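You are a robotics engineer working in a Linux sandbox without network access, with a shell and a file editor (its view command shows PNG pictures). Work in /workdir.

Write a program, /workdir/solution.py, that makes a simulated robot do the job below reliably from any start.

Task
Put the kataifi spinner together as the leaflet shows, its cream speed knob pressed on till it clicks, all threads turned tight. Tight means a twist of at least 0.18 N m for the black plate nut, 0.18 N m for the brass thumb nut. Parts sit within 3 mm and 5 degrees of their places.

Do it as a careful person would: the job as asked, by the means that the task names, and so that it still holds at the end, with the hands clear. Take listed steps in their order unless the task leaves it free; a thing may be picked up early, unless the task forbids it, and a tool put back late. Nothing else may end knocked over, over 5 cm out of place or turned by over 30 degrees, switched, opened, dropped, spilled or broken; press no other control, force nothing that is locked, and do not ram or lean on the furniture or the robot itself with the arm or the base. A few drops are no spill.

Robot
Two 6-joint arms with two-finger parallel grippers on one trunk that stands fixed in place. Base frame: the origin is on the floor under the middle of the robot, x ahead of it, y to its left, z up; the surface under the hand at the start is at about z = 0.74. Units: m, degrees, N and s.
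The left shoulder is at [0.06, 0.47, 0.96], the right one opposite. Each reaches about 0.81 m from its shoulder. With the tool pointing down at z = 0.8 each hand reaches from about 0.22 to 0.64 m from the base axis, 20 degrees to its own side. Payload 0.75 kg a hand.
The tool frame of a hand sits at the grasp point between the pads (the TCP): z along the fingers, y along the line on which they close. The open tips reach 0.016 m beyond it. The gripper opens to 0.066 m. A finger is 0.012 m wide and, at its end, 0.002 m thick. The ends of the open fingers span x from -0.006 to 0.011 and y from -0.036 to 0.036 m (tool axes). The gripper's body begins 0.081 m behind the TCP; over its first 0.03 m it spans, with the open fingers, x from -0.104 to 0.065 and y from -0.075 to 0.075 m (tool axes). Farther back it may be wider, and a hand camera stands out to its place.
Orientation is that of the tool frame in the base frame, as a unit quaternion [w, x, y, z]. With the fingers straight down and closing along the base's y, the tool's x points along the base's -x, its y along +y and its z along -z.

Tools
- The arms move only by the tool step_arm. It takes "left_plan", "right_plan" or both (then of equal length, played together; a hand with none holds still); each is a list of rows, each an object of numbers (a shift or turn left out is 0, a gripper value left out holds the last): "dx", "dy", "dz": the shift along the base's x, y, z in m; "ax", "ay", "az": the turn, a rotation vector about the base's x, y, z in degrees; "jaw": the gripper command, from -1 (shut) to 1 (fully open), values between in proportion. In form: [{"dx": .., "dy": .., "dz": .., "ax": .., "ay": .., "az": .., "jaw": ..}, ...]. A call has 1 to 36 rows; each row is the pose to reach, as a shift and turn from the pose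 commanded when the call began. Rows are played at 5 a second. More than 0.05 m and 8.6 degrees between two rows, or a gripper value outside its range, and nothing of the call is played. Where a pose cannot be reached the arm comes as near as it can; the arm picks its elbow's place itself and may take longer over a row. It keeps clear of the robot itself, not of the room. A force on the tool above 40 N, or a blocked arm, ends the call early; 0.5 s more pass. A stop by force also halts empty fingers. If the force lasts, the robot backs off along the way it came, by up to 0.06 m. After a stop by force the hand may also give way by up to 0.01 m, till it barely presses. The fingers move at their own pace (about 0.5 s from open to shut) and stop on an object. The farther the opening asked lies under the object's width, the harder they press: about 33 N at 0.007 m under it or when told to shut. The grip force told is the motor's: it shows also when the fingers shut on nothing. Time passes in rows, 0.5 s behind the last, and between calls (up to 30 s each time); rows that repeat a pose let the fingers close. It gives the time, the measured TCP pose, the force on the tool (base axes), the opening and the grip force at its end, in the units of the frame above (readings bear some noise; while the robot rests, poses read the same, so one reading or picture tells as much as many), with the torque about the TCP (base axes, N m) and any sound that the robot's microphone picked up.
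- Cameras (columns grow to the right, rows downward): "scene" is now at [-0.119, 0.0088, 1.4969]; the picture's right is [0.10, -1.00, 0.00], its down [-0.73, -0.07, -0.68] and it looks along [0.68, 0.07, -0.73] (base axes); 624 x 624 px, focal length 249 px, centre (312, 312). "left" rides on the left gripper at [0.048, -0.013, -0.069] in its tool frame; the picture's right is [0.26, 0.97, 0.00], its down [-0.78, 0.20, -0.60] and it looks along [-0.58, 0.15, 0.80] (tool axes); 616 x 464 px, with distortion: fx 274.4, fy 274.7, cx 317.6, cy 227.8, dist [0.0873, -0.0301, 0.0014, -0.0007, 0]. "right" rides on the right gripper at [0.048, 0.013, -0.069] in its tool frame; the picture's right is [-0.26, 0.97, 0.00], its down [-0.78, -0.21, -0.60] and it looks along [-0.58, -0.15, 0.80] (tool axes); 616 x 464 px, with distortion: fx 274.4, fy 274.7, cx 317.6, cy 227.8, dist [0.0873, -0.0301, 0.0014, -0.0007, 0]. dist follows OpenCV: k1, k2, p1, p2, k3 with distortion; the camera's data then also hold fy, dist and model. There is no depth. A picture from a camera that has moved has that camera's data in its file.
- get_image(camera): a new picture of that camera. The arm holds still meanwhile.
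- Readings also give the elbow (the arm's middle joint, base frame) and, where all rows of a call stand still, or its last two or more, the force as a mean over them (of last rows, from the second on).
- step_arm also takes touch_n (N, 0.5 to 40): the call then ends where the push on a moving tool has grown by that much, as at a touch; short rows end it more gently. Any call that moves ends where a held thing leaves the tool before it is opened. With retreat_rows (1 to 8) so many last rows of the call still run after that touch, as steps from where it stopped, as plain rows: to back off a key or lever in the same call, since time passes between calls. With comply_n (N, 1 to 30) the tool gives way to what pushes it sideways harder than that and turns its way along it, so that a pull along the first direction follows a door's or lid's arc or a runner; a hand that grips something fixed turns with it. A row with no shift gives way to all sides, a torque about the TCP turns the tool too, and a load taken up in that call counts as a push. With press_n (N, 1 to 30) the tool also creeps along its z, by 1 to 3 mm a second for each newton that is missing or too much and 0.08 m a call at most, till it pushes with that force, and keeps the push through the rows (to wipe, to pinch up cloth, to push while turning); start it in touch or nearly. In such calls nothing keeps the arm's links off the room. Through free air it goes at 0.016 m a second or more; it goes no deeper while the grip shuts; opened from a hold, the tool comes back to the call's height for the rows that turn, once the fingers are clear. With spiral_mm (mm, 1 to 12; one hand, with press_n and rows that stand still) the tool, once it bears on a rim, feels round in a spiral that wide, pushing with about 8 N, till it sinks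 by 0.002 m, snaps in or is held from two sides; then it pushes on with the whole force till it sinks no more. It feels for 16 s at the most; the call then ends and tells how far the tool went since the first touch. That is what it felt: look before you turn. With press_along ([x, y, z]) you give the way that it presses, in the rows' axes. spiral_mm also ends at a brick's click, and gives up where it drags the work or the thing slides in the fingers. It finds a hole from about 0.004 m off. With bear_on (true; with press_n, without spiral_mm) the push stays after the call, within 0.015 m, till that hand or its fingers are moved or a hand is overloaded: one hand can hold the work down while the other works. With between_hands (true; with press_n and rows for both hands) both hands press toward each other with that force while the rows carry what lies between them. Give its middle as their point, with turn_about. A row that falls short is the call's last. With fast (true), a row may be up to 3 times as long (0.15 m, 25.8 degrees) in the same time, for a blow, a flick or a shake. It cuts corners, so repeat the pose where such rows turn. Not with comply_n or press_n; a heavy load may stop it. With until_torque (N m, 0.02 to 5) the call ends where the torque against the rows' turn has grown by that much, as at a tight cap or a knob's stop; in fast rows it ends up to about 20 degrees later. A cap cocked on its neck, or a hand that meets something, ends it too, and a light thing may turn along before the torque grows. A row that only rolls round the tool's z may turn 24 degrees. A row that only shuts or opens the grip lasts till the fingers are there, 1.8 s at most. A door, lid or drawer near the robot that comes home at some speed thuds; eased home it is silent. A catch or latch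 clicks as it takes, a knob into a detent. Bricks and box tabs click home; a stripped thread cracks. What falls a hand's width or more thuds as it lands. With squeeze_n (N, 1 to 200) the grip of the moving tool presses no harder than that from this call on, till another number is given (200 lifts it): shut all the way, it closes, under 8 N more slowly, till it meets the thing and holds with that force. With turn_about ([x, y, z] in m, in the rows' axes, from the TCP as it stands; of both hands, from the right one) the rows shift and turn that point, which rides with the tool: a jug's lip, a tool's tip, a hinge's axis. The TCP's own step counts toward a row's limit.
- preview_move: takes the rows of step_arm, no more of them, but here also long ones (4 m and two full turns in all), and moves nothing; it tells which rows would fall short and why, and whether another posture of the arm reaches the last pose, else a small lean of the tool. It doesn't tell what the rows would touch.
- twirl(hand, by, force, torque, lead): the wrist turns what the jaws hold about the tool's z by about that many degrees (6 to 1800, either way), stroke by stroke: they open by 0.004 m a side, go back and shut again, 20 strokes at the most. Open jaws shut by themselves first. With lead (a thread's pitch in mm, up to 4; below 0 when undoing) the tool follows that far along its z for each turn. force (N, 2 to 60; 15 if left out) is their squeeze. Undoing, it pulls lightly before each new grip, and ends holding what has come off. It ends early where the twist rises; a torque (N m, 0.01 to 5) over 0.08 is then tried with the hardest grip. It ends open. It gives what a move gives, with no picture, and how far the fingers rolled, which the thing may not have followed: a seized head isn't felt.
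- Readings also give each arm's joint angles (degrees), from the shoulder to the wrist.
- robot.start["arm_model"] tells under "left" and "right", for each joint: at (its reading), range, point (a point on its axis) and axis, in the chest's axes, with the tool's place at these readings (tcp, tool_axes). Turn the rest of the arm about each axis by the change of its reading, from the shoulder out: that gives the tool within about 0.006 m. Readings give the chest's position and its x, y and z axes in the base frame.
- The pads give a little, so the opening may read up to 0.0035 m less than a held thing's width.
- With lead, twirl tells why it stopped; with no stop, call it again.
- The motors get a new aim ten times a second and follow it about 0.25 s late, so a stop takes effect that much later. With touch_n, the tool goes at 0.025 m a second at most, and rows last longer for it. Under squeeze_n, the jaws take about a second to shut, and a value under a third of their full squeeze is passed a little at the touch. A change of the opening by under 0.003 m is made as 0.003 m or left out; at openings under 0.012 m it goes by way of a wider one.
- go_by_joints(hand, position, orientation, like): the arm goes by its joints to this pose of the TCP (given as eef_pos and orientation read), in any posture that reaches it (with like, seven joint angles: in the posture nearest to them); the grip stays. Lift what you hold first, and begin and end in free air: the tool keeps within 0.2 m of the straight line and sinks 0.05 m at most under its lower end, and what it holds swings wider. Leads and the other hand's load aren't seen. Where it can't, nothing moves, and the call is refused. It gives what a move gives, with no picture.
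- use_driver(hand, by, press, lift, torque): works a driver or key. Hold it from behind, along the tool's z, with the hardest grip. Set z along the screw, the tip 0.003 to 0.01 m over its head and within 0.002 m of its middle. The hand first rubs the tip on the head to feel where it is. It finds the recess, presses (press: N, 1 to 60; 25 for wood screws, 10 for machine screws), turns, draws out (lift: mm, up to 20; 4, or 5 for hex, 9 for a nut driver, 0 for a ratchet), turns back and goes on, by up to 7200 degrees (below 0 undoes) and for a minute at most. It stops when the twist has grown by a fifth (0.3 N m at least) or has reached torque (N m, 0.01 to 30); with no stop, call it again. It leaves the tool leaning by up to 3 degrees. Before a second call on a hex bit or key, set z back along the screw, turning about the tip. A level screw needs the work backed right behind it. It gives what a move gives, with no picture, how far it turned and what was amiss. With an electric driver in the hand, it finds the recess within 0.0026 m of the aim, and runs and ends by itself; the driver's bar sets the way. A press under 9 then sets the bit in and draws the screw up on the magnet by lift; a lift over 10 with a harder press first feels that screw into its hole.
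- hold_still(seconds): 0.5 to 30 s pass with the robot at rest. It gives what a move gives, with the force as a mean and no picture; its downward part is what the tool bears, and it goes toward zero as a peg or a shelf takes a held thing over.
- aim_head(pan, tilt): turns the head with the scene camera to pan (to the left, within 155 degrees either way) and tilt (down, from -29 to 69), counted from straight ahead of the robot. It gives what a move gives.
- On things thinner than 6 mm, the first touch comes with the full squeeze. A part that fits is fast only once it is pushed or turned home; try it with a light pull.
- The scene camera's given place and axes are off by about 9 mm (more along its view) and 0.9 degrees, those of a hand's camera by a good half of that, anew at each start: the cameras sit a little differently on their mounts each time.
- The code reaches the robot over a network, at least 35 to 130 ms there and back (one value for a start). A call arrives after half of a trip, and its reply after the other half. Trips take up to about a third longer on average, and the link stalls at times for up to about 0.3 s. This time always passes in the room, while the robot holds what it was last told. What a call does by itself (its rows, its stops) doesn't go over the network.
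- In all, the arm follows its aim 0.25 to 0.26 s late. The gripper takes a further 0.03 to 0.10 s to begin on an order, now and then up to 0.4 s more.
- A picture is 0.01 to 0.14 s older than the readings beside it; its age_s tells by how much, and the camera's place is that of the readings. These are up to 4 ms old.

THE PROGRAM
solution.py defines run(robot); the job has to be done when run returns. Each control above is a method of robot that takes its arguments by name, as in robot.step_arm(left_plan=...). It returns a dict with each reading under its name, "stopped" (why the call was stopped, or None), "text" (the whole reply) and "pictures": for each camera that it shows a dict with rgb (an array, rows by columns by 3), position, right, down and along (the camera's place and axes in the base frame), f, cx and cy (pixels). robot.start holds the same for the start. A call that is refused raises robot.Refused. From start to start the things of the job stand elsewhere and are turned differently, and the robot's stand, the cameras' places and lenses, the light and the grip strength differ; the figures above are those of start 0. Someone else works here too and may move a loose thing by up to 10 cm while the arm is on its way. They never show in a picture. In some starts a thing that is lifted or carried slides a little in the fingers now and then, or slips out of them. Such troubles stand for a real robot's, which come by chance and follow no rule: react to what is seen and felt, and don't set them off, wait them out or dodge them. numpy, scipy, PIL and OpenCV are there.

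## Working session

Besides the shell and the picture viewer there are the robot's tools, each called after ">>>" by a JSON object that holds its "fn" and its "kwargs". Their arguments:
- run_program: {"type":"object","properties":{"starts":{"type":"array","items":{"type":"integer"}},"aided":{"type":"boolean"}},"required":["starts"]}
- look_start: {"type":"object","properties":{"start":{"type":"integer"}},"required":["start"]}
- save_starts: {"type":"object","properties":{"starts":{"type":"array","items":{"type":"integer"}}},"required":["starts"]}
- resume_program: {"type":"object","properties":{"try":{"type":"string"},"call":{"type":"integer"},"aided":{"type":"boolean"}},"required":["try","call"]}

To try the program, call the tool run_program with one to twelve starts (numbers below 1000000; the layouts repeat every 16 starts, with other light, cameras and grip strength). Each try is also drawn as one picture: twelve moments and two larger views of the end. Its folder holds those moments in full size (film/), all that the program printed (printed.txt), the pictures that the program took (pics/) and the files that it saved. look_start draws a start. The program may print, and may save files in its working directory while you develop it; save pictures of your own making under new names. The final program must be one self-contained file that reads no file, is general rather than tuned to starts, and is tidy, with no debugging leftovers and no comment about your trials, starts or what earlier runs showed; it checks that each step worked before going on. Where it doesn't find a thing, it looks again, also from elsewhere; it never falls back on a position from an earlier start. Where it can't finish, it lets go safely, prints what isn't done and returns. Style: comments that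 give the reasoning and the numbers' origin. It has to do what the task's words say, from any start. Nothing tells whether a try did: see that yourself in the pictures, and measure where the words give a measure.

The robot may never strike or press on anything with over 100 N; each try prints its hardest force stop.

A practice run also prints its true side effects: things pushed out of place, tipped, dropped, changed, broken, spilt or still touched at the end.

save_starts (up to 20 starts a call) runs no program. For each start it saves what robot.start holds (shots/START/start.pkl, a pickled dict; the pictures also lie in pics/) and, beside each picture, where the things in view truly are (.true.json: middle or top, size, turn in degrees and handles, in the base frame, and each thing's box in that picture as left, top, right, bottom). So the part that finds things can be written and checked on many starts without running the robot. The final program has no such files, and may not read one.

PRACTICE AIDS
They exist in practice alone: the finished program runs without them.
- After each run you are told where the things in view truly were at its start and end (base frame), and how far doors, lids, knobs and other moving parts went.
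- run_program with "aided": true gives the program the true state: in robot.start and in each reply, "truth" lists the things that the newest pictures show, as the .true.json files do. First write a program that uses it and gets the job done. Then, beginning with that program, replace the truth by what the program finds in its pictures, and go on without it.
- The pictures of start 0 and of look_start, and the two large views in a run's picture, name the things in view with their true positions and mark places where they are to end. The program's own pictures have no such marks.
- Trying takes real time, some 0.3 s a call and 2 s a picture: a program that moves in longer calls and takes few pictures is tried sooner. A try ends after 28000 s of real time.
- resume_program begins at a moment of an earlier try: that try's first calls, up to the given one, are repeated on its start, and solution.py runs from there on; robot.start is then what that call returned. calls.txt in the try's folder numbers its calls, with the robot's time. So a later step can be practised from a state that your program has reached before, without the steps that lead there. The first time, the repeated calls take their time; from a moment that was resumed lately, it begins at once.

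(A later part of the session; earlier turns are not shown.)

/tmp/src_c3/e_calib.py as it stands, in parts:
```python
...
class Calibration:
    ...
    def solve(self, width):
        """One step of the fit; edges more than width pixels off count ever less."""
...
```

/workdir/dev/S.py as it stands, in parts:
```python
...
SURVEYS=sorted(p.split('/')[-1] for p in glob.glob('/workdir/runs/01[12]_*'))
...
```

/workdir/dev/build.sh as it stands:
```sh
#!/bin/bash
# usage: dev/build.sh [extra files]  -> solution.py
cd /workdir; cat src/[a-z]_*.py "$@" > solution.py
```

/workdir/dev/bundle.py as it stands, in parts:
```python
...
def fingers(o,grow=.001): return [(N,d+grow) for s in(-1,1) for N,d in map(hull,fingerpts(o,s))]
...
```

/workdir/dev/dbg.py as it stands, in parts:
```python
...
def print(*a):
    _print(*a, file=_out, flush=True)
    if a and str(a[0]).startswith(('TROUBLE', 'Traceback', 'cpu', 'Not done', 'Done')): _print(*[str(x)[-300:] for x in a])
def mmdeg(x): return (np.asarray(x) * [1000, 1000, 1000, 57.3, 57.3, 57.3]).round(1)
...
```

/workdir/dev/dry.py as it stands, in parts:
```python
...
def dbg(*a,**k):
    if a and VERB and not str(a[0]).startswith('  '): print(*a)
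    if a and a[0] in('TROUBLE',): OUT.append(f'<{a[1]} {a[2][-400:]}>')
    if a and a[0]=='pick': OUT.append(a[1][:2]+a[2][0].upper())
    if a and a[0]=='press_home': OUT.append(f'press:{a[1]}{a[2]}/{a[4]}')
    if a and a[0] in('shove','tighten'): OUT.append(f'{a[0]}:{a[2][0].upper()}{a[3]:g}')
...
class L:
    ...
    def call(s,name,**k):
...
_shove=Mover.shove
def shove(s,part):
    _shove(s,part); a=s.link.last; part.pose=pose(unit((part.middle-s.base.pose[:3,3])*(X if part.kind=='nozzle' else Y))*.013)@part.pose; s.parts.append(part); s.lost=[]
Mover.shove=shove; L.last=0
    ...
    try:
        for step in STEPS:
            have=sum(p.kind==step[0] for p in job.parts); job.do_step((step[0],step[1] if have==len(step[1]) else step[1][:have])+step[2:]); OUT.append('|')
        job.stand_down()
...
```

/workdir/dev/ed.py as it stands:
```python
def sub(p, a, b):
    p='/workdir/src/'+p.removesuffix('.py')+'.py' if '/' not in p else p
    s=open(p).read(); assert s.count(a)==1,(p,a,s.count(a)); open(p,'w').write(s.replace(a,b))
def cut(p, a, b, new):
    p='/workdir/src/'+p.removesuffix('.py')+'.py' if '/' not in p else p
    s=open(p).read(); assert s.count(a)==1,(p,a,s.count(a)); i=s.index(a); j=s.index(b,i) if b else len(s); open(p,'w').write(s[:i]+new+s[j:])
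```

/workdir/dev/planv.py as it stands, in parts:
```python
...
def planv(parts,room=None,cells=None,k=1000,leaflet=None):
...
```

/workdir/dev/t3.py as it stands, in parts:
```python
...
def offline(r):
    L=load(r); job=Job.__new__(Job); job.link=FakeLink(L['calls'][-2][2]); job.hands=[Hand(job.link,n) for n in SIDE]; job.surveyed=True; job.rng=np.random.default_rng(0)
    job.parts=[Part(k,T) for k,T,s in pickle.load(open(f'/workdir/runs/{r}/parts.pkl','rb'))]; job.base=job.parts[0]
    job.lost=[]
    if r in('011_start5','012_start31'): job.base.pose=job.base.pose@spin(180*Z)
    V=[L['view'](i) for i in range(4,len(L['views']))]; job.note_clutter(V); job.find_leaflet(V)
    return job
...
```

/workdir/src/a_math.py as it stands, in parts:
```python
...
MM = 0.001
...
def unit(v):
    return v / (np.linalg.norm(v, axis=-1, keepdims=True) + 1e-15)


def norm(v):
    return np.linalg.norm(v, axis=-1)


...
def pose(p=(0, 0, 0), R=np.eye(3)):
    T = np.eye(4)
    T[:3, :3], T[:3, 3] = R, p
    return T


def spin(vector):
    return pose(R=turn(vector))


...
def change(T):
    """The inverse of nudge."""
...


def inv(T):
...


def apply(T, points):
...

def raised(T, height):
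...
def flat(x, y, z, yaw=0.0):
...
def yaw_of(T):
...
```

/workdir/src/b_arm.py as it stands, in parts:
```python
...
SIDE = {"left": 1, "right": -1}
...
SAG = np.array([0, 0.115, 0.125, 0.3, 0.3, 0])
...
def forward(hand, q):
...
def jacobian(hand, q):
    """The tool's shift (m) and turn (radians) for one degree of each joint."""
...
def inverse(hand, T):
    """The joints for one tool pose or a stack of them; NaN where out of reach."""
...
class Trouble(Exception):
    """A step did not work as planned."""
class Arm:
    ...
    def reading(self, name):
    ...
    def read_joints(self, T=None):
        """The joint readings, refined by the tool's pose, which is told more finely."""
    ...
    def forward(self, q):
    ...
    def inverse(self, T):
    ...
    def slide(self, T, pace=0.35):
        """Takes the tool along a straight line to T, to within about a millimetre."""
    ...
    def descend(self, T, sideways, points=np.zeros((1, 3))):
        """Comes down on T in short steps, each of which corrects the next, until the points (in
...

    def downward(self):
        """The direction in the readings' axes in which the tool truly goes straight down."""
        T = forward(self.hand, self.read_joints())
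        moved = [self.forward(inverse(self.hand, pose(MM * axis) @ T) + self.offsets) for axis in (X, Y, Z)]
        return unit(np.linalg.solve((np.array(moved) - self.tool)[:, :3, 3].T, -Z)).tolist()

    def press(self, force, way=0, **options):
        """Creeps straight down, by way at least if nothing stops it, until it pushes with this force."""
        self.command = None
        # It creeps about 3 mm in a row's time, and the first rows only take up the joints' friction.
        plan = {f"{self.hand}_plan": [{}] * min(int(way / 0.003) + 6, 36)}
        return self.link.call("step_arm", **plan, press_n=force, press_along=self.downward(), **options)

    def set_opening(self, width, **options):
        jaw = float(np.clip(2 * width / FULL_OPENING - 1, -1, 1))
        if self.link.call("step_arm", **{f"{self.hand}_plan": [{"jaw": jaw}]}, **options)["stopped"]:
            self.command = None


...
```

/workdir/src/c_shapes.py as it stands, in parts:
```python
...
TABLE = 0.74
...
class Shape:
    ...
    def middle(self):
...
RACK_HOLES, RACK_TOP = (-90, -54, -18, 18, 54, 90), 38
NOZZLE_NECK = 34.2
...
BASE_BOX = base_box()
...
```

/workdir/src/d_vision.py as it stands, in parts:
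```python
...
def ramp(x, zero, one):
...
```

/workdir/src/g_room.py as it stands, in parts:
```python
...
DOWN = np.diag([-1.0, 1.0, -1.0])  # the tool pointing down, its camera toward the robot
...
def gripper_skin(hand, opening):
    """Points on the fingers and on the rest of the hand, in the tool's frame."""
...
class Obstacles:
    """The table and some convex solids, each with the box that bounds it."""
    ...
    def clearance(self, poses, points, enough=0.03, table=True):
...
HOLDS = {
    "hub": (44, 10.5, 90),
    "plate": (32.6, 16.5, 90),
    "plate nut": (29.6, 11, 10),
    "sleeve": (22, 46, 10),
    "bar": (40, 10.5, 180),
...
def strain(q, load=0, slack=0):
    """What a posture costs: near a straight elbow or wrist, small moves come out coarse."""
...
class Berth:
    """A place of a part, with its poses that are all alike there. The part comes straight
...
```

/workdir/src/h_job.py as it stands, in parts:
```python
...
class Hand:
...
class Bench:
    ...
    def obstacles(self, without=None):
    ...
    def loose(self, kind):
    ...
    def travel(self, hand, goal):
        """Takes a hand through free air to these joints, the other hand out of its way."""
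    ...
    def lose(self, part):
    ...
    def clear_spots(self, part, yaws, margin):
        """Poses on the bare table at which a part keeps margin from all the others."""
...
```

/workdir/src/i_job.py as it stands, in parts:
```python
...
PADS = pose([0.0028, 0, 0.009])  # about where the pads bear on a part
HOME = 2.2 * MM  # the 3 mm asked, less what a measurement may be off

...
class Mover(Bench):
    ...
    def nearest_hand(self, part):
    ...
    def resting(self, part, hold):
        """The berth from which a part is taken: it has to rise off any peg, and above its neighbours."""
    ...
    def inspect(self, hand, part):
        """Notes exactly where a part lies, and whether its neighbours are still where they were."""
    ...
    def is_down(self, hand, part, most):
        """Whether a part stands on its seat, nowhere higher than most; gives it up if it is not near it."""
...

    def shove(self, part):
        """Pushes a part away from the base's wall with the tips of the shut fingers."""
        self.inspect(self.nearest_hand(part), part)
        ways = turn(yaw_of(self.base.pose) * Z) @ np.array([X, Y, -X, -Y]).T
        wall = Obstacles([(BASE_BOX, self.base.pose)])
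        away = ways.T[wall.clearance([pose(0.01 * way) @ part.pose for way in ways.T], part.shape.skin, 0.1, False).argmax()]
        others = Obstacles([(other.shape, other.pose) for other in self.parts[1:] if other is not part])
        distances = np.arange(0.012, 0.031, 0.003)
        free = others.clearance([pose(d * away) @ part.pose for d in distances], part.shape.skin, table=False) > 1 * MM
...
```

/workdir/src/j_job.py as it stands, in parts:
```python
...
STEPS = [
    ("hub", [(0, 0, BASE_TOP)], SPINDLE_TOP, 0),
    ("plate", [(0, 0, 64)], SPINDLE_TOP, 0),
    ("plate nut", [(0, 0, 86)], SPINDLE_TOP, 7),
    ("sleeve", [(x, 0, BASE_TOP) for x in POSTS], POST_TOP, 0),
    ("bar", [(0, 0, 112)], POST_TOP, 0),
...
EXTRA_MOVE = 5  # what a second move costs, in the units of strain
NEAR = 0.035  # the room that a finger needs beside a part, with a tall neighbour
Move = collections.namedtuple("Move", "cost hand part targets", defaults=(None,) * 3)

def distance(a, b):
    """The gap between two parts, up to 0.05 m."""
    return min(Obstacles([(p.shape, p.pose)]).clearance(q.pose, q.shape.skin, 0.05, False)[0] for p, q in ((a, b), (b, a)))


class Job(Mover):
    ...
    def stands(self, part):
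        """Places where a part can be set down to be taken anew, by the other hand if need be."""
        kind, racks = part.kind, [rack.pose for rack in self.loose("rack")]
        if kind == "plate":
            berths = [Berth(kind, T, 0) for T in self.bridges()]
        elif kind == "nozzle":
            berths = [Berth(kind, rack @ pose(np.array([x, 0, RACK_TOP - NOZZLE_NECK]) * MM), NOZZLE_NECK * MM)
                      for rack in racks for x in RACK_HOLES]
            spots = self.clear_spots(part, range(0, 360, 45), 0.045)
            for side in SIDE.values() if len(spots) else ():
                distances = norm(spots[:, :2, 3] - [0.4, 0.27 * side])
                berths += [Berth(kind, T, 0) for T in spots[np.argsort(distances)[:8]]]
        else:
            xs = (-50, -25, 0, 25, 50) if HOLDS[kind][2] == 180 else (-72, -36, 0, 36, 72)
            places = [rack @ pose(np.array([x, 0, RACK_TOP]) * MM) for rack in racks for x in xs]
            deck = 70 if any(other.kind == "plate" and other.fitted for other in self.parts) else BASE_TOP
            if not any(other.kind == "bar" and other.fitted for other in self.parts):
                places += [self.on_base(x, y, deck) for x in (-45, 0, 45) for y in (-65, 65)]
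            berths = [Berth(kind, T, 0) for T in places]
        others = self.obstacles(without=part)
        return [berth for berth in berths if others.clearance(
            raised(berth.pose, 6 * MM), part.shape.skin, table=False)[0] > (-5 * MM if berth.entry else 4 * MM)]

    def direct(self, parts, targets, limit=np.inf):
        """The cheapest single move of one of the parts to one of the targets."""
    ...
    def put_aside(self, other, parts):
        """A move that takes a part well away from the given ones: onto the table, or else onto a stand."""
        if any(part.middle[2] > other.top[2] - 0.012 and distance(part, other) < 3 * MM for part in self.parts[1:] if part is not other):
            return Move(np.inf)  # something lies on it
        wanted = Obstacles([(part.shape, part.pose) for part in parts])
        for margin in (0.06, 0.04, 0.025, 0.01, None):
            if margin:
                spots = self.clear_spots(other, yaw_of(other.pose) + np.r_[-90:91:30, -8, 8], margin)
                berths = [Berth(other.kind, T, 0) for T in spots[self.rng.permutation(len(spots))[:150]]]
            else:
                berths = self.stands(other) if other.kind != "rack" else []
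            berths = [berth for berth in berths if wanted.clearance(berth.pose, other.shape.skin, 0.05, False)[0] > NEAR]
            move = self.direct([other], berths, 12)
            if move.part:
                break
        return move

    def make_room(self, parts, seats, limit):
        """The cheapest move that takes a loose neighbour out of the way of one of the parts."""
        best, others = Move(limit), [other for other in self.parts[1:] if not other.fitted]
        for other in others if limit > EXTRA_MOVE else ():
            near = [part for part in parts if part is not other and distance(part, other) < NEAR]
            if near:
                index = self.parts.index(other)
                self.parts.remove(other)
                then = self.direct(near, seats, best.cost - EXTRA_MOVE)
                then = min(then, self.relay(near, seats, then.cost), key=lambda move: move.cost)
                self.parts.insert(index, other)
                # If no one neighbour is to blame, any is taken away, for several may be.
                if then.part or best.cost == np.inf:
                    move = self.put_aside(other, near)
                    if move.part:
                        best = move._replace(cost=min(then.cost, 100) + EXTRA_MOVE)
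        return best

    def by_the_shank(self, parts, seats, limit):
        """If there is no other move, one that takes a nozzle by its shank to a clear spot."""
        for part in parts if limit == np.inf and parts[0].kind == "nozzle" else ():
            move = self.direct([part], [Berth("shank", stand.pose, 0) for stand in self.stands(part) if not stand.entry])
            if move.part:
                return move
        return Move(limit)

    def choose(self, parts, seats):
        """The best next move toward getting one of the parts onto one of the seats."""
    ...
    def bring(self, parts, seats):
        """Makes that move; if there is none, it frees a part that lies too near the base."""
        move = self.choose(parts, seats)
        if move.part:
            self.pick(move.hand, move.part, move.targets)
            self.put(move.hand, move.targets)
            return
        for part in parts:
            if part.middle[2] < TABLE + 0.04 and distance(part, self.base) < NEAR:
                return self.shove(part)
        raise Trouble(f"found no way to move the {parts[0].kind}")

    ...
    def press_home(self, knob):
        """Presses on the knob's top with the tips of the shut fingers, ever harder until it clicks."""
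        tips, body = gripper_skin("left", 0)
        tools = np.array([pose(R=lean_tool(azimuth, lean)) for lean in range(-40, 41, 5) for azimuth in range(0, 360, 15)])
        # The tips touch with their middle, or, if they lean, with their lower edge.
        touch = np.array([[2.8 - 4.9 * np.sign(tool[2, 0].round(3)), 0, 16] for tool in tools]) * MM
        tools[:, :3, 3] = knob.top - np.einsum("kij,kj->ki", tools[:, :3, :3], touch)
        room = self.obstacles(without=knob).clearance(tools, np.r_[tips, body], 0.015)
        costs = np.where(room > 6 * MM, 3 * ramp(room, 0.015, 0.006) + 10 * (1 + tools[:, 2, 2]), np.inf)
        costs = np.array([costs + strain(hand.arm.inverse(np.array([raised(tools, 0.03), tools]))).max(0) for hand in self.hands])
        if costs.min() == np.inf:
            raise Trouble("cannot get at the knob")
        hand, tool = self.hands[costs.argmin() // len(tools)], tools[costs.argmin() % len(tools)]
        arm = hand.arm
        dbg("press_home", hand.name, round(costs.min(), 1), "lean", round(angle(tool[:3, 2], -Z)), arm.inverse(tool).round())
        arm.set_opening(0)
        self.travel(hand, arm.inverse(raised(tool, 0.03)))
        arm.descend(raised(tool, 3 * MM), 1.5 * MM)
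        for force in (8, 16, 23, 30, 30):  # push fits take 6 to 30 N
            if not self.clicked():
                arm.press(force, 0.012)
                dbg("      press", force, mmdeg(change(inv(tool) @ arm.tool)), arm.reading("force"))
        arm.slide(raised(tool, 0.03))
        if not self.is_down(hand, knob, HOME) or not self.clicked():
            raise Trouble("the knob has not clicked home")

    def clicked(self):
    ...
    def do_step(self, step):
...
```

View /workdir/v/a.png

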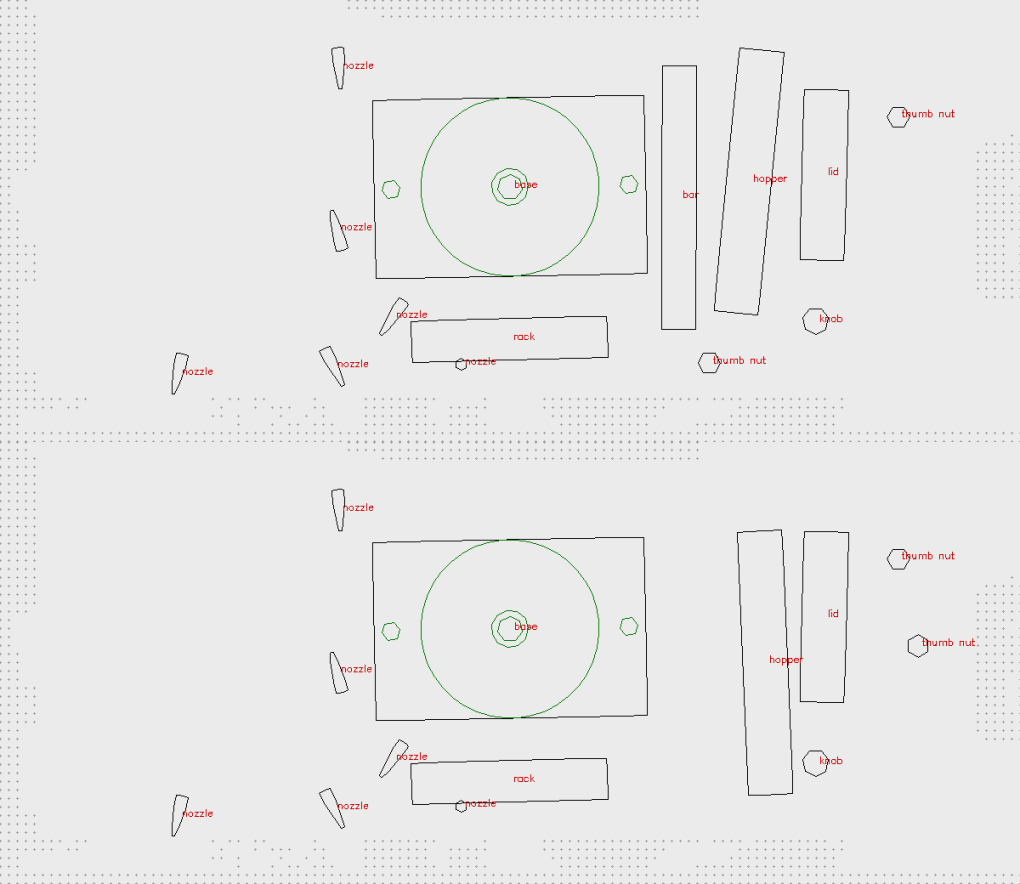

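```bash
cd /workdir/dev; cat > e2.py <<'E'
from ed import *
cut('i_job','    def shove(self, part):',None,'''    def off_the_wall(self, part):
        """The shift that gives a finger room between a part on the table and the base."""
        wall = Obstacles([(BASE_BOX, self.base.pose)])
        ways = np.array([X, Y, -X, -Y]) @ self.base.pose[:3, :3].T
        gaps = wall.clearance([pose(0.01 * way) @ part.pose for way in ways], part.shape.skin, 0.1, False) - 0.01
        needed = gaps.max() < NEAR - 5 * MM and part.middle[2] < TABLE + 0.04
        return needed * np.clip(NEAR - gaps.max(), 0.012, 0.03) * ways[gaps.argmax()]

    def shove(self, part):
        """Pushes a part away from the base's wall with the tips of the shut fingers."""
        self.inspect(self.nearest_hand(part), part)
        shift, others, own = self.off_the_wall(part), self.obstacles(without=part), Obstacles([(part.shape, part.pose)])
        away, shares = unit(shift), np.linspace(0.4, 1, 7)
        free = others.clearance([pose(share * shift) @ part.pose for share in shares], part.shape.skin, table=False) > 1 * MM
        shift = shift * shares[max(np.argmin(np.r_[free, False]) - 1, 0)] + 2 * MM * away
        # The hand leans away from the wall, so that the fingers' thick roots stay clear of it.
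        azimuth, sideways = np.degrees(np.arctan2(away[1], away[0])), np.cross(Z, away)
        turns = np.array([spin((azimuth + a) * Z) @ spin(lean * Y) @ spin((roll - a) * Z) @ pose(R=DOWN)
                          for a in (-45, 0, 45) for lean in (15, 22, 30) for roll in range(0, 360, 45)])
        tips = gripper_skin("left", 0)[0]
        turns[:, :2, 3] = part.middle[:2] - 0.016 * turns[:, :2, 2]
        turns[:, 2, 3] = part.middle[2] - 2.5 * MM - (turns[:, 2, :3] @ tips.T).min(1)
        tools, costs = [], []
        for back, aside in ((back, aside) for back in np.arange(4, 32, 1.5) for aside in (0, -8, 8, -16, 16)):
            some = pose((aside * sideways - back * away) * MM) @ turns
            # The tips may graze the part as they come down behind it, and they must meet it as they push.
            gaps = np.minimum(others.clearance(some, tips, 0.004, False), own.clearance(some, tips, 0.004, False) + 1.5 * MM)
            meets = own.clearance(pose(6 * MM * away) @ some, tips, 0.004, False) < -1 * MM
            tools.append(some[(gaps > MM) & meets])
            costs.append(8 * ramp(gaps, 0.004, 0.001)[(gaps > MM) & meets] + abs(aside) / 8)
        tools, costs = np.concatenate(tools), np.concatenate(costs)
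        stages = np.array([raised(tools, 0.06), tools, pose(shift) @ tools])
        costs = np.array([costs + strain(hand.arm.inverse(stages)).max(0) for hand in self.hands])
        costs += min(self.failures, 3) * self.rng.random(costs.shape)
        for k in np.argsort(costs, None)[:np.isfinite(costs).sum()]:
            hand, tool = self.hands[k // len(tools)], tools[k % len(tools)]
            way_down = [raised(tool, height) for height in (0, 0.01, 0.02, 0.04, 0.06)]
            if (others.clearance(way_down, tips, table=False).min() > MM
                    and others.clearance(way_down, gripper_skin(hand.name, 0)[1]).min() > 0.008):
                break
        else:
            raise Trouble(f"cannot get at the {part.kind}")
        dbg("shove", part.kind, hand.name, round(norm(shift), 3), hand.arm.inverse(tool).round(), round(costs.flat[k], 1), (apply(inv(part.pose), apply(tool, 0.016 * Z)) / MM).round(1))
        hand.arm.set_opening(0)
        self.travel(hand, hand.arm.inverse(raised(tool, 0.06)))
        hand.arm.descend(tool, 1.2 * MM)
        self.lose(part)
        hand.arm.slide(pose(shift) @ tool, 0.1)
        hand.arm.slide(raised(hand.arm.tool, 0.06))
''')
sub('j_job','''NEAR = 0.035  # the room that a finger needs beside a part, with a tall neighbour
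''','')
sub('i_job','''HOME = 2.2 * MM''','''NEAR = 0.035  # the room that a finger needs beside a part, with a tall neighbour
HOME = 2.2 * MM''')
sub('j_job','''            places = [rack @ pose(np.array([x, 0, RACK_TOP]) * MM) for rack in racks for x in xs]
''','''            ys = (0, -8, 8) if HOLDS[kind][2] == 180 else (0,)
            places = [rack @ pose(np.array([x, y, RACK_TOP]) * MM) for rack in racks for x in xs for y in ys]
''')
sub('j_job','''onto the table, or else onto a stand."""''','''onto the table, or else onto the rack."""''')
sub('j_job','''        wanted = Obstacles([(part.shape, part.pose) for part in parts])
''','''        wanted = Obstacles([(part.shape, pose(k * self.off_the_wall(part)) @ part.pose) for part in parts for k in (0, 1)])
''')
sub('j_job','''berths = self.stands(other) if other.kind != "rack" else []''','''berths = [stand for stand in self.stands(other) if other.kind != "rack" and stand.pose[2, 3] < TABLE + 0.04]''')
sub('j_job','''            near = [part for part in parts if part is not other and distance(part, other) < NEAR]
''','''            near = [part for part in parts if part is not other and distance(part, other) < NEAR * (1 + self.failures / 2)]
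''')
sub('j_job','''    """The gap between two parts, up to 0.05 m."""
    return min(Obstacles([(p.shape, p.pose)]).clearance(q.pose, q.shape.skin, 0.05, False)[0] for p, q in ((a, b), (b, a)))''',
'''    """The gap between two parts, up to 0.2 m."""
    return min(Obstacles([(p.shape, p.pose)]).clearance(q.pose, q.shape.skin, 0.2, False)[0] for p, q in ((a, b), (b, a)))''')
sub('j_job','''            if part.middle[2] < TABLE + 0.04 and distance(part, self.base) < NEAR:
                return self.shove(part)
''','''            if self.off_the_wall(part).any():
                self.shove(part)
                raise Trouble(f"the {part.kind} lay too near the base")
''')
# --- pressing without drift
cut('b_arm','    def downward(self):','    def set_opening','''    def downward(self):
        """The direction in the readings' axes in which the tool truly goes straight down."""
        T = forward(self.hand, self.read_joints())
        moved = [self.forward(inverse(self.hand, pose(MM * axis) @ T) + self.offsets) for axis in (X, Y, Z)]
        return unit(np.linalg.solve((np.array(moved) - self.tool)[:, :3, 3].T, -Z))

    def press(self, force, way=0, firm=False, **options):
        """Creeps straight down, by way at least if nothing stops it, until it pushes with this force."""
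        self.command, along = None, self.downward()
        if firm:  # the soft joints give way aslant, so for a straight push the command has to go aslant, too
            J = jacobian(self.hand, self.read_joints())[:3]
            slanted = unit(J @ (SAG * (J.T @ along)))
            force, along = force * slanted @ along, slanted
        # It creeps about 3 mm in a row's time, and the first rows only take up the joints' friction.
        plan = {f"{self.hand}_plan": [{}] * min(int(way / 0.003) + 6, 36)}
        return self.link.call("step_arm", **plan, press_n=float(force), press_along=along.tolist(), **options)

''')
E
python e2.py; export OMP_NUM_THREADS=1
python - <<'E'
s=open('/workdir/dev/dry.py').read()
s=s.replace("_shove(s,part); a=s.link.last; part.pose=pose(unit((part.middle-s.base.pose[:3,3])*(X if part.kind=='nozzle' else Y))*.013)@part.pose;","_shove(s,part); part.pose=pose(s.off_the_wall(part))@part.pose;")
s=s.replace("        for step in STEPS:\n","        for step in [st for st in STEPS if job.loose(st[0]) or any(p.kind==st[0] and not p.fast for p in job.parts)]:\n")
open('/workdir/dev/dry.py','w').write(s)
E
(python dry.py 024_start37:686 024_start37:716 & python dry.py 024_start40:366; wait); grep -h -A8 "^press_home" ../runs/024_start4[36]/dbg.txt | grep -v ">>" | grep "press" | head -24
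```

```text
024_start37:686 37:686 shove:R0.032 <the nozzle lay too near the base > noL raL | hoR | thR tighten:R240 thR thL tighten:L240 | liR | knR knL press:left5.0/40 | sim 600 cpu 18
024_start40:366 40:366 hoR thR shove:R0.02 <the bar lay too near the base > baR baL | noL noL noL noL raL noL noL noL raL | hoR hoL | thR tighten:R100 thR thL tighten:L240 | liR liL | knR press:right0.6/15 | sim 1088 cpu 32
024_start37:716 37:716 shove:R0.032 <the nozzle lay too near the base > noL raL | hoR | thR tighten:R240 thR thL tighten:L240 | liR | knR knL press:left5.0/40 | sim 605 cpu 19
press_home right 0.3 lean 15 [ 35.  24. 104. -14.  40.  44.]
      press 8 [-2.5  1.3  1.9 -0.3 -0.6  0.3] [-7.4, -4.7, 10.6]
      press 16 [-4.6  2.7  3.2 -0.6 -1.3  0.3] [-11.2, -7.3, 17.0]
      press 23 [-7.7  4.3  4.5 -1.  -2.2  0.3] [-11.9, -7.2, 26.3]
      press 30 [-15.   13.4  19.4  -2.9  -4.7   0.4] [-1.3, -1.7, 26.2]
      press 30 [-18.3  17.7  28.3  -3.8  -6.1   0.4] [-5.5, -3.8, 34.8]
press_home right 0.3 lean 15 [ 35.  24. 104. -14.  40.  44.]
      press 8 [-1.2  0.6  1.4 -0.1 -0.4  0.2] [-0.7, -1.0, 9.4]
      press 16 [-2.1  1.   3.2 -0.2 -0.8  0.3] [-3.4, -2.6, 17.6]
press_home right 0.3 lean 15 [ 51.  39.  76. -14.  56.  58.]
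      press 8 [-1.3  0.   1.2  0.2 -0.4  0.1] [-0.5, -0.7, 11.3]
      press 16 [-2.8  2.   2.3 -0.4 -1.   0.2] [-4.0, -4.0, 17.5]
      press 23 [-4.5  3.4  3.1 -0.8 -1.6  0.2] [-3.1, -2.9, 26.3]
      press 30 [-5.7  4.9  3.7 -1.2 -2.1  0.3] [-10.3, -11.1, 35.5]
      press 30 [-5.8  5.   3.7 -1.2 -2.2  0.2] [-12.0, -11.7, 35.0]
press_home right 0.3 lean 15 [ 51.  40.  76. -14.  56.  58.]
      press 8 [ 0.1  0.7  0.5 -0.3 -0.3  0. ] [-1.3, 0.7, 10.7]
      press 16 [-1.7  2.7  1.5 -0.9 -1.   0. ] [-3.7, -1.7, 17.2]
      press 23 [-3.1  4.   2.4 -1.1 -1.7  0.2] [-6.3, -6.0, 25.8]
      press 30 [-5.6  7.1  3.4 -1.9 -2.5  0.2] [-9.3, -8.8, 34.6]
      press 30 [-5.6  7.2  3.4 -1.9 -2.6  0.2] [-9.5, -9.2, 33.9]
press_home right 0.3 lean 15 [ 51.  39.  76. -14.  56.  58.]
      press 8 [-0.5  2.3  0.7 -0.4 -0.3  0.2] [-2.5, -2.4, 11.5]
      press 16 [-1.8  3.3  1.8 -0.8 -0.8  0.3] [-4.7, -4.7, 17.7]
```

```bash
cd /workdir/dev; cat > e3.py <<'E'
from ed import *
cut('j_job','''        arm.descend(raised(tool, 3 * MM), 1.5 * MM)
        for force in''','''        if not self.is_down(hand, knob''','''        lead = np.zeros(3)
        for force in (17, 21, 25, 30):  # push fits take 6 to 30 N
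            arm.descend(pose(lead + 3 * MM * Z) @ tool, 1.5 * MM)
            arm.press(3)
            dbg("      touch", mmdeg(change(inv(tool) @ arm.tool)), arm.reading("force"))
            arm.press(force, 0.012, firm=True)
            dbg("      press", force, mmdeg(change(inv(tool) @ arm.tool)), arm.reading("force"))
            # Pushed off its middle, the knob jams; so the next push allows for how the tips have crept.
            lead = np.clip(lead - apply(arm.tool, 0.016 * Z) + apply(tool, 0.016 * Z), -5 * MM, 5 * MM) * [1, 1, 0]
            arm.slide(raised(tool, 0.016))
            if self.clicked():
                break
''')
E
python e3.py; export OMP_NUM_THREADS=1; (python dry.py 0 1 2 3 4 5 6 7 & python dry.py 8 9 10 11 12 13 14; wait) 2>&1 | cut -c1-260; cd ..; dev/build.sh dev/dbg.py
```

```text
0 0 huL | plL | plL tighten:L140 | slL slL | baR baL | noL noL noL noL raL noL noL raL | hoR hoL | thR tighten:R100 thR thL tighten:L240 | liR liL | knR press:right0.6/15 | sim 1260 cpu 26
1 10 huL | plL | plL tighten:L90 | slL slL slR | baR | noR noL noL noL noR raL noL raL | hoR hoL | thR tighten:R190 thR thL tighten:L240 | liR | knR press:right0.6/15 | sim 1229 cpu 24
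2 5 huL | plL | plL tighten:R120 | slL slL slR | hoR baR | noL noR noL raL noL noR shove:R0.032 <the nozzle lay too near the base > noL raL | hoR | thR tighten:R240 thR thL tighten:L240 | liR | knR knL press:left5.0/40 | sim 1349 cpu 46
3 17 huL | plL | plL tighten:L160 | slL slL | baR baL | noL noL noL noL raL noL raL | hoR hoL | thR tighten:R90 thR thL tighten:L240 | liR liL | knR press:right0.6/20 | sim 1205 cpu 24
4 18 huL | plL | plL tighten:L240 | slL slL | hoR baR baL | noL noR noL noL raL noL noL raL | hoR hoL | thR thL tighten:L240 | liR liL | knR press:right0.6/20 | sim 1225 cpu 38
8 23 huR | plL plR | plL tighten:R240 | slL slL slR | hoR noR shove:R0.015 <the bar lay too near the base > baR | noR noL noR raL noR noR shL shL shL shL shL shL shL shL shL shL shL shL shL shL shL shL shL shL shL shL shL shL shL shL shL shL shL shL shL shL sh
  File "/workdir/dev/dry.py", line 73, in <module>
    have=sum(p.kind==step[0] for p in job.parts); job.do_step((step[0],step[1] if have==len(step[1]) else step[1][:have])+step[2:]); OUT.append('|')
                                                  ~~~~~~~~~~~^^^^^^^^^^^^^^^^^^^^^^^^^^^^^^^^^^^^^^^^^^^^^^^^^^^^^^^^^^^^^^^^^^^^^^
  File "/workdir/src/j_job.py", line 327, in do_step
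    raise Trouble(f"getting nowhere with the {step[0]}")
S.Trouble: getting nowhere with the nozzle
 sim 2749 cpu 184
5 19 huR | plL plR | plR tighten:R150 | slL slL slR | baR | noL noL noR noR noR raL noR raL | hoR | thR tighten:R240 thR thL tighten:L100 | liR | knR press:right0.6/15 | sim 1269 cpu 32
6 20 huL | plL | plL tighten:L110 | slL slL | baR | noL noR noR noR raL noL noL raL | hoR | thR tighten:R130 thR thL tighten:L210 | liR liL | knR press:right0.6/15 | sim 1228 cpu 21
9 24 huL | plL | plL tighten:L140 | slL slL | hoR thR shove:R0.02 <the bar lay too near the base > baR baL | noL noL noL noL noL noL raL noL raL | hoR hoL | thR tighten:R100 thR thL tighten:L240 | liR liL | knR press:right0.6/15 | sim 1417 cpu 40
10 25 huL | plL | plL tighten:L140 | slL slL | hoR baR baL | noL noL noL noL noL raL noL raL | hoR hoL | thR tighten:R90 thR thL tighten:L240 | liR liL | knR press:right0.6/20 | sim 1299 cpu 26
7 22 huL huR | plL plR | plL plR tighten:R240 | slL slR | baR | noL noR noR noL raR noR noR raR | hoR | thR tighten:R240 thR tighten:L80 | liR | knR press:right0.6/15 | sim 1266 cpu 49
11 27 huR | plL plR | plL tighten:R160 | slL slL slR | baR | noR noR noL raL noR noR noR raL | hoR | thR tighten:R240 thR thL tighten:L90 | liR | knR press:right0.6/15 | sim 1259 cpu 45
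12 28 huL huR | plL plR | plL plR tighten:R160 | slL | baR | noR noL noR noR raL noR noR raL | hoR | thR tighten:R240 thR thL tighten:L80 | liR | knR press:right0.6/15 | sim 1273 cpu 43
13 29 huL | plL | plL tighten:R170 | slL slL slR | baR | noL noL noL noL raL noR noR raL | hoR | thR tighten:R240 thR thL tighten:L240 | liR | knR press:right0.6/15 | sim 1222 cpu 33
14 31 huL | plL | plL tighten:R80 | slL slL slR | baR | noR noR noL noL noR raL noL raL | hoR | thR tighten:R130 thR thL tighten:L130 | liR | knR knL press:left5.7/40 | sim 1258 cpu 27
```

```bash
cd /workdir/dev; export OMP_NUM_THREADS=1; cat > t13.py <<'E'
import dry
from dry import *
from planv import planv
job=t3.offline(SURVEYS[8]); job.link=L(); job.link.job=job; job.hands=[Hand(job.link,x) for x in SIDE]; job.lost=[]
_b=Job.by_the_shank
def b(s,parts,seats,limit):
    if limit==np.inf and parts[0].kind=='nozzle':
        cv2.imwrite('/workdir/v/a.png',planv(s.parts,s.room,s.cells)[...,::-1]); print(OUT,[x.seat for x in seats],[p.middle for p in parts],s.base.pose[:3,3],yaw_of(s.base.pose))
        for st in s.stands(parts[0]): print(st.pose[:3,3],st.entry,[round(s.plan(h,parts[0],st,seats)[0],1) for h in s.hands],[round(s.plan(h,parts[0],s.resting(parts[0],'nozzle'),[st])[0],1) for h in s.hands])
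        sys.exit()
    return _b(s,parts,seats,limit)
Job.by_the_shank=b
for step in STEPS:
    have=sum(p.kind==step[0] for p in job.parts); job.do_step((step[0],step[1][:have])+step[2:])
E
python t13.py
```

```text
['huR', 'plL', 'plR', 'plL', 'tighten:R240', 'slL', 'slL', 'slR', 'hoR', 'noR', 'shove:R0.015', '<the bar lay too near the base >', 'baR', 'noR', 'noL', 'noR', 'raL', 'noR', 'noR'] [(61, 0, 87.8)] [array([0.39, 0.04, 0.75])] [ 0.51 -0.12  0.74] -89.8911855330705
[0.37 0.31 0.74] 0 [inf, inf] [np.float64(4.8), inf]
[0.37 0.32 0.74] 0 [inf, inf] [np.float64(6.4), inf]
[0.35 0.3  0.74] 0 [inf, inf] [np.float64(6.5), inf]
[0.35 0.27 0.74] 0 [inf, inf] [np.float64(5.2), inf]
[0.35 0.28 0.74] 0 [inf, inf] [np.float64(6.6), inf]
[0.37 0.31 0.74] 0 [inf, inf] [np.float64(4.7), inf]
[0.35 0.29 0.74] 0 [inf, inf] [np.float64(5.0), inf]
[0.35 0.29 0.74] 0 [inf, inf] [np.float64(5.2), inf]
[ 0.37 -0.31  0.74] 0 [inf, np.float64(1.6)] [inf, inf]
[ 0.37 -0.32  0.74] 0 [inf, np.float64(1.2)] [inf, inf]
[ 0.39 -0.33  0.74] 0 [inf, np.float64(1.1)] [inf, inf]
[ 0.37 -0.32  0.74] 0 [inf, np.float64(2.0)] [inf, inf]
[ 0.37 -0.33  0.74] 0 [inf, np.float64(1.2)] [inf, inf]
[ 0.37 -0.33  0.74] 0 [inf, np.float64(1.5)] [inf, inf]
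[ 0.41 -0.34  0.74] 0 [inf, np.float64(0.7)] [inf, inf]
[ 0.39 -0.34  0.74] 0 [inf, np.float64(0.7)] [inf, inf]
```

View /workdir/v/a.png

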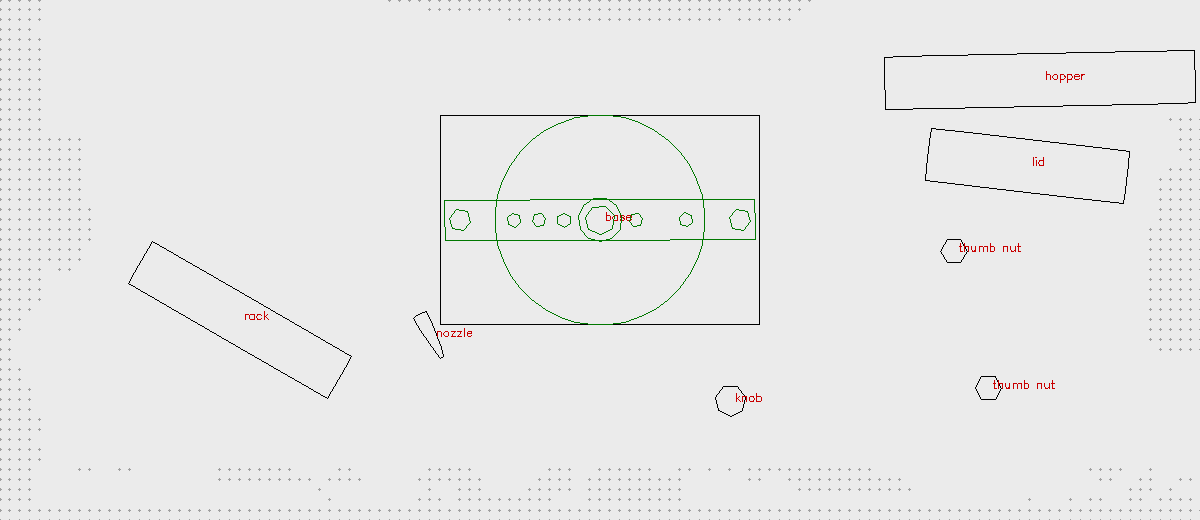

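```bash
cd /workdir/dev; export OMP_NUM_THREADS=1; cat > e4.py <<'E'
from ed import *
cut('j_job','''            berths = [Berth(kind, rack @ pose(np.array([x, 0, RACK_TOP - NOZZLE_NECK])''','''        else:
            xs =''','''            spots, berths = self.clear_spots(part, range(0, 360, 45), 0.045), []
            for x, y in ((0.4, 0.27), (0.33, 0.1), (0.33, 0), (0.33, -0.1), (0.4, -0.27)) if len(spots) else ():
                berths += [Berth(kind, T, 0) for T in spots[np.argsort(norm(spots[:, :2, 3] - [x, y]))[:8]]]
''')
sub('j_job','''        return [berth for berth in berths if others.clearance(
            raised(berth.pose, 6 * MM), part.shape.skin, table=False)[0] > (-5 * MM if berth.entry else 4 * MM)]''',
'''        return [berth for berth in berths if others.clearance(raised(berth.pose, 6 * MM), part.shape.skin, table=False)[0] > 4 * MM]''')
cut('j_job','''        for part in parts if limit == np.inf and''','''        return Move(limit)

    def choose''','''        for part in parts if limit == np.inf and parts[0].kind == "nozzle" else ():
            if any(distance(part, other) < NEAR for other in self.parts if other is not part):
                move = self.direct([part], [Berth("shank", stand.pose, 0) for stand in self.stands(part)])
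                if move.part:
                    return move
''')
E
python e4.py; (python dry.py 0 1 2 3 4 5 6 7 & python dry.py 8 9 10 11 12 13 14; wait) 2>&1 | sed 's/tighten://g; s/press://' | cut -c1-230 | grep -o "^[0-9]* [0-9]*\|| no[^|]*|\|cpu.*\|Trouble.*" | paste - - - ; cd ..; dev/build.sh dev/dbg.py
```

```text
0 0	| noL noL noL noL raL noL noL raL |	cpu 38
1 10	| noR noL noL noL noR raL noL raL |	cpu 31
8 23	| noR noL noR raL noR noR noL noR raL |	cpu 83
9 24	| noL noL noL noL noL noL raL noL raL |	cpu 58
2 5	| noL noR noL raL noL noR shove:R0.032 <the nozzle lay too near the base > noL raL |	cpu 73
3 17	| noL noL noL noL raL noL raL |	cpu 27
10 25	| noL noL noL noL noL raL noL raL |	cpu 32
4 18	| noL noR noL noL raL noL noL raL |	cpu 53
11 27	| noR noR noL raL noR noR noR raL |	cpu 68
5 19	| noL noL noR noR noR raL noR raL |	cpu 38
12 28	| noR noL noR noR raL noR noR raL |	cpu 44
6 20	| noL noR noR noR raL noL noL raL |	cpu 27
13 29	| noL noL noL noL raL noR noR raL |	cpu 46
7 22	| noL noR noR noL raR noR noR raR |	cpu 59
14 31	| noR noR noL noL noR raL noL raL |	cpu 33
```

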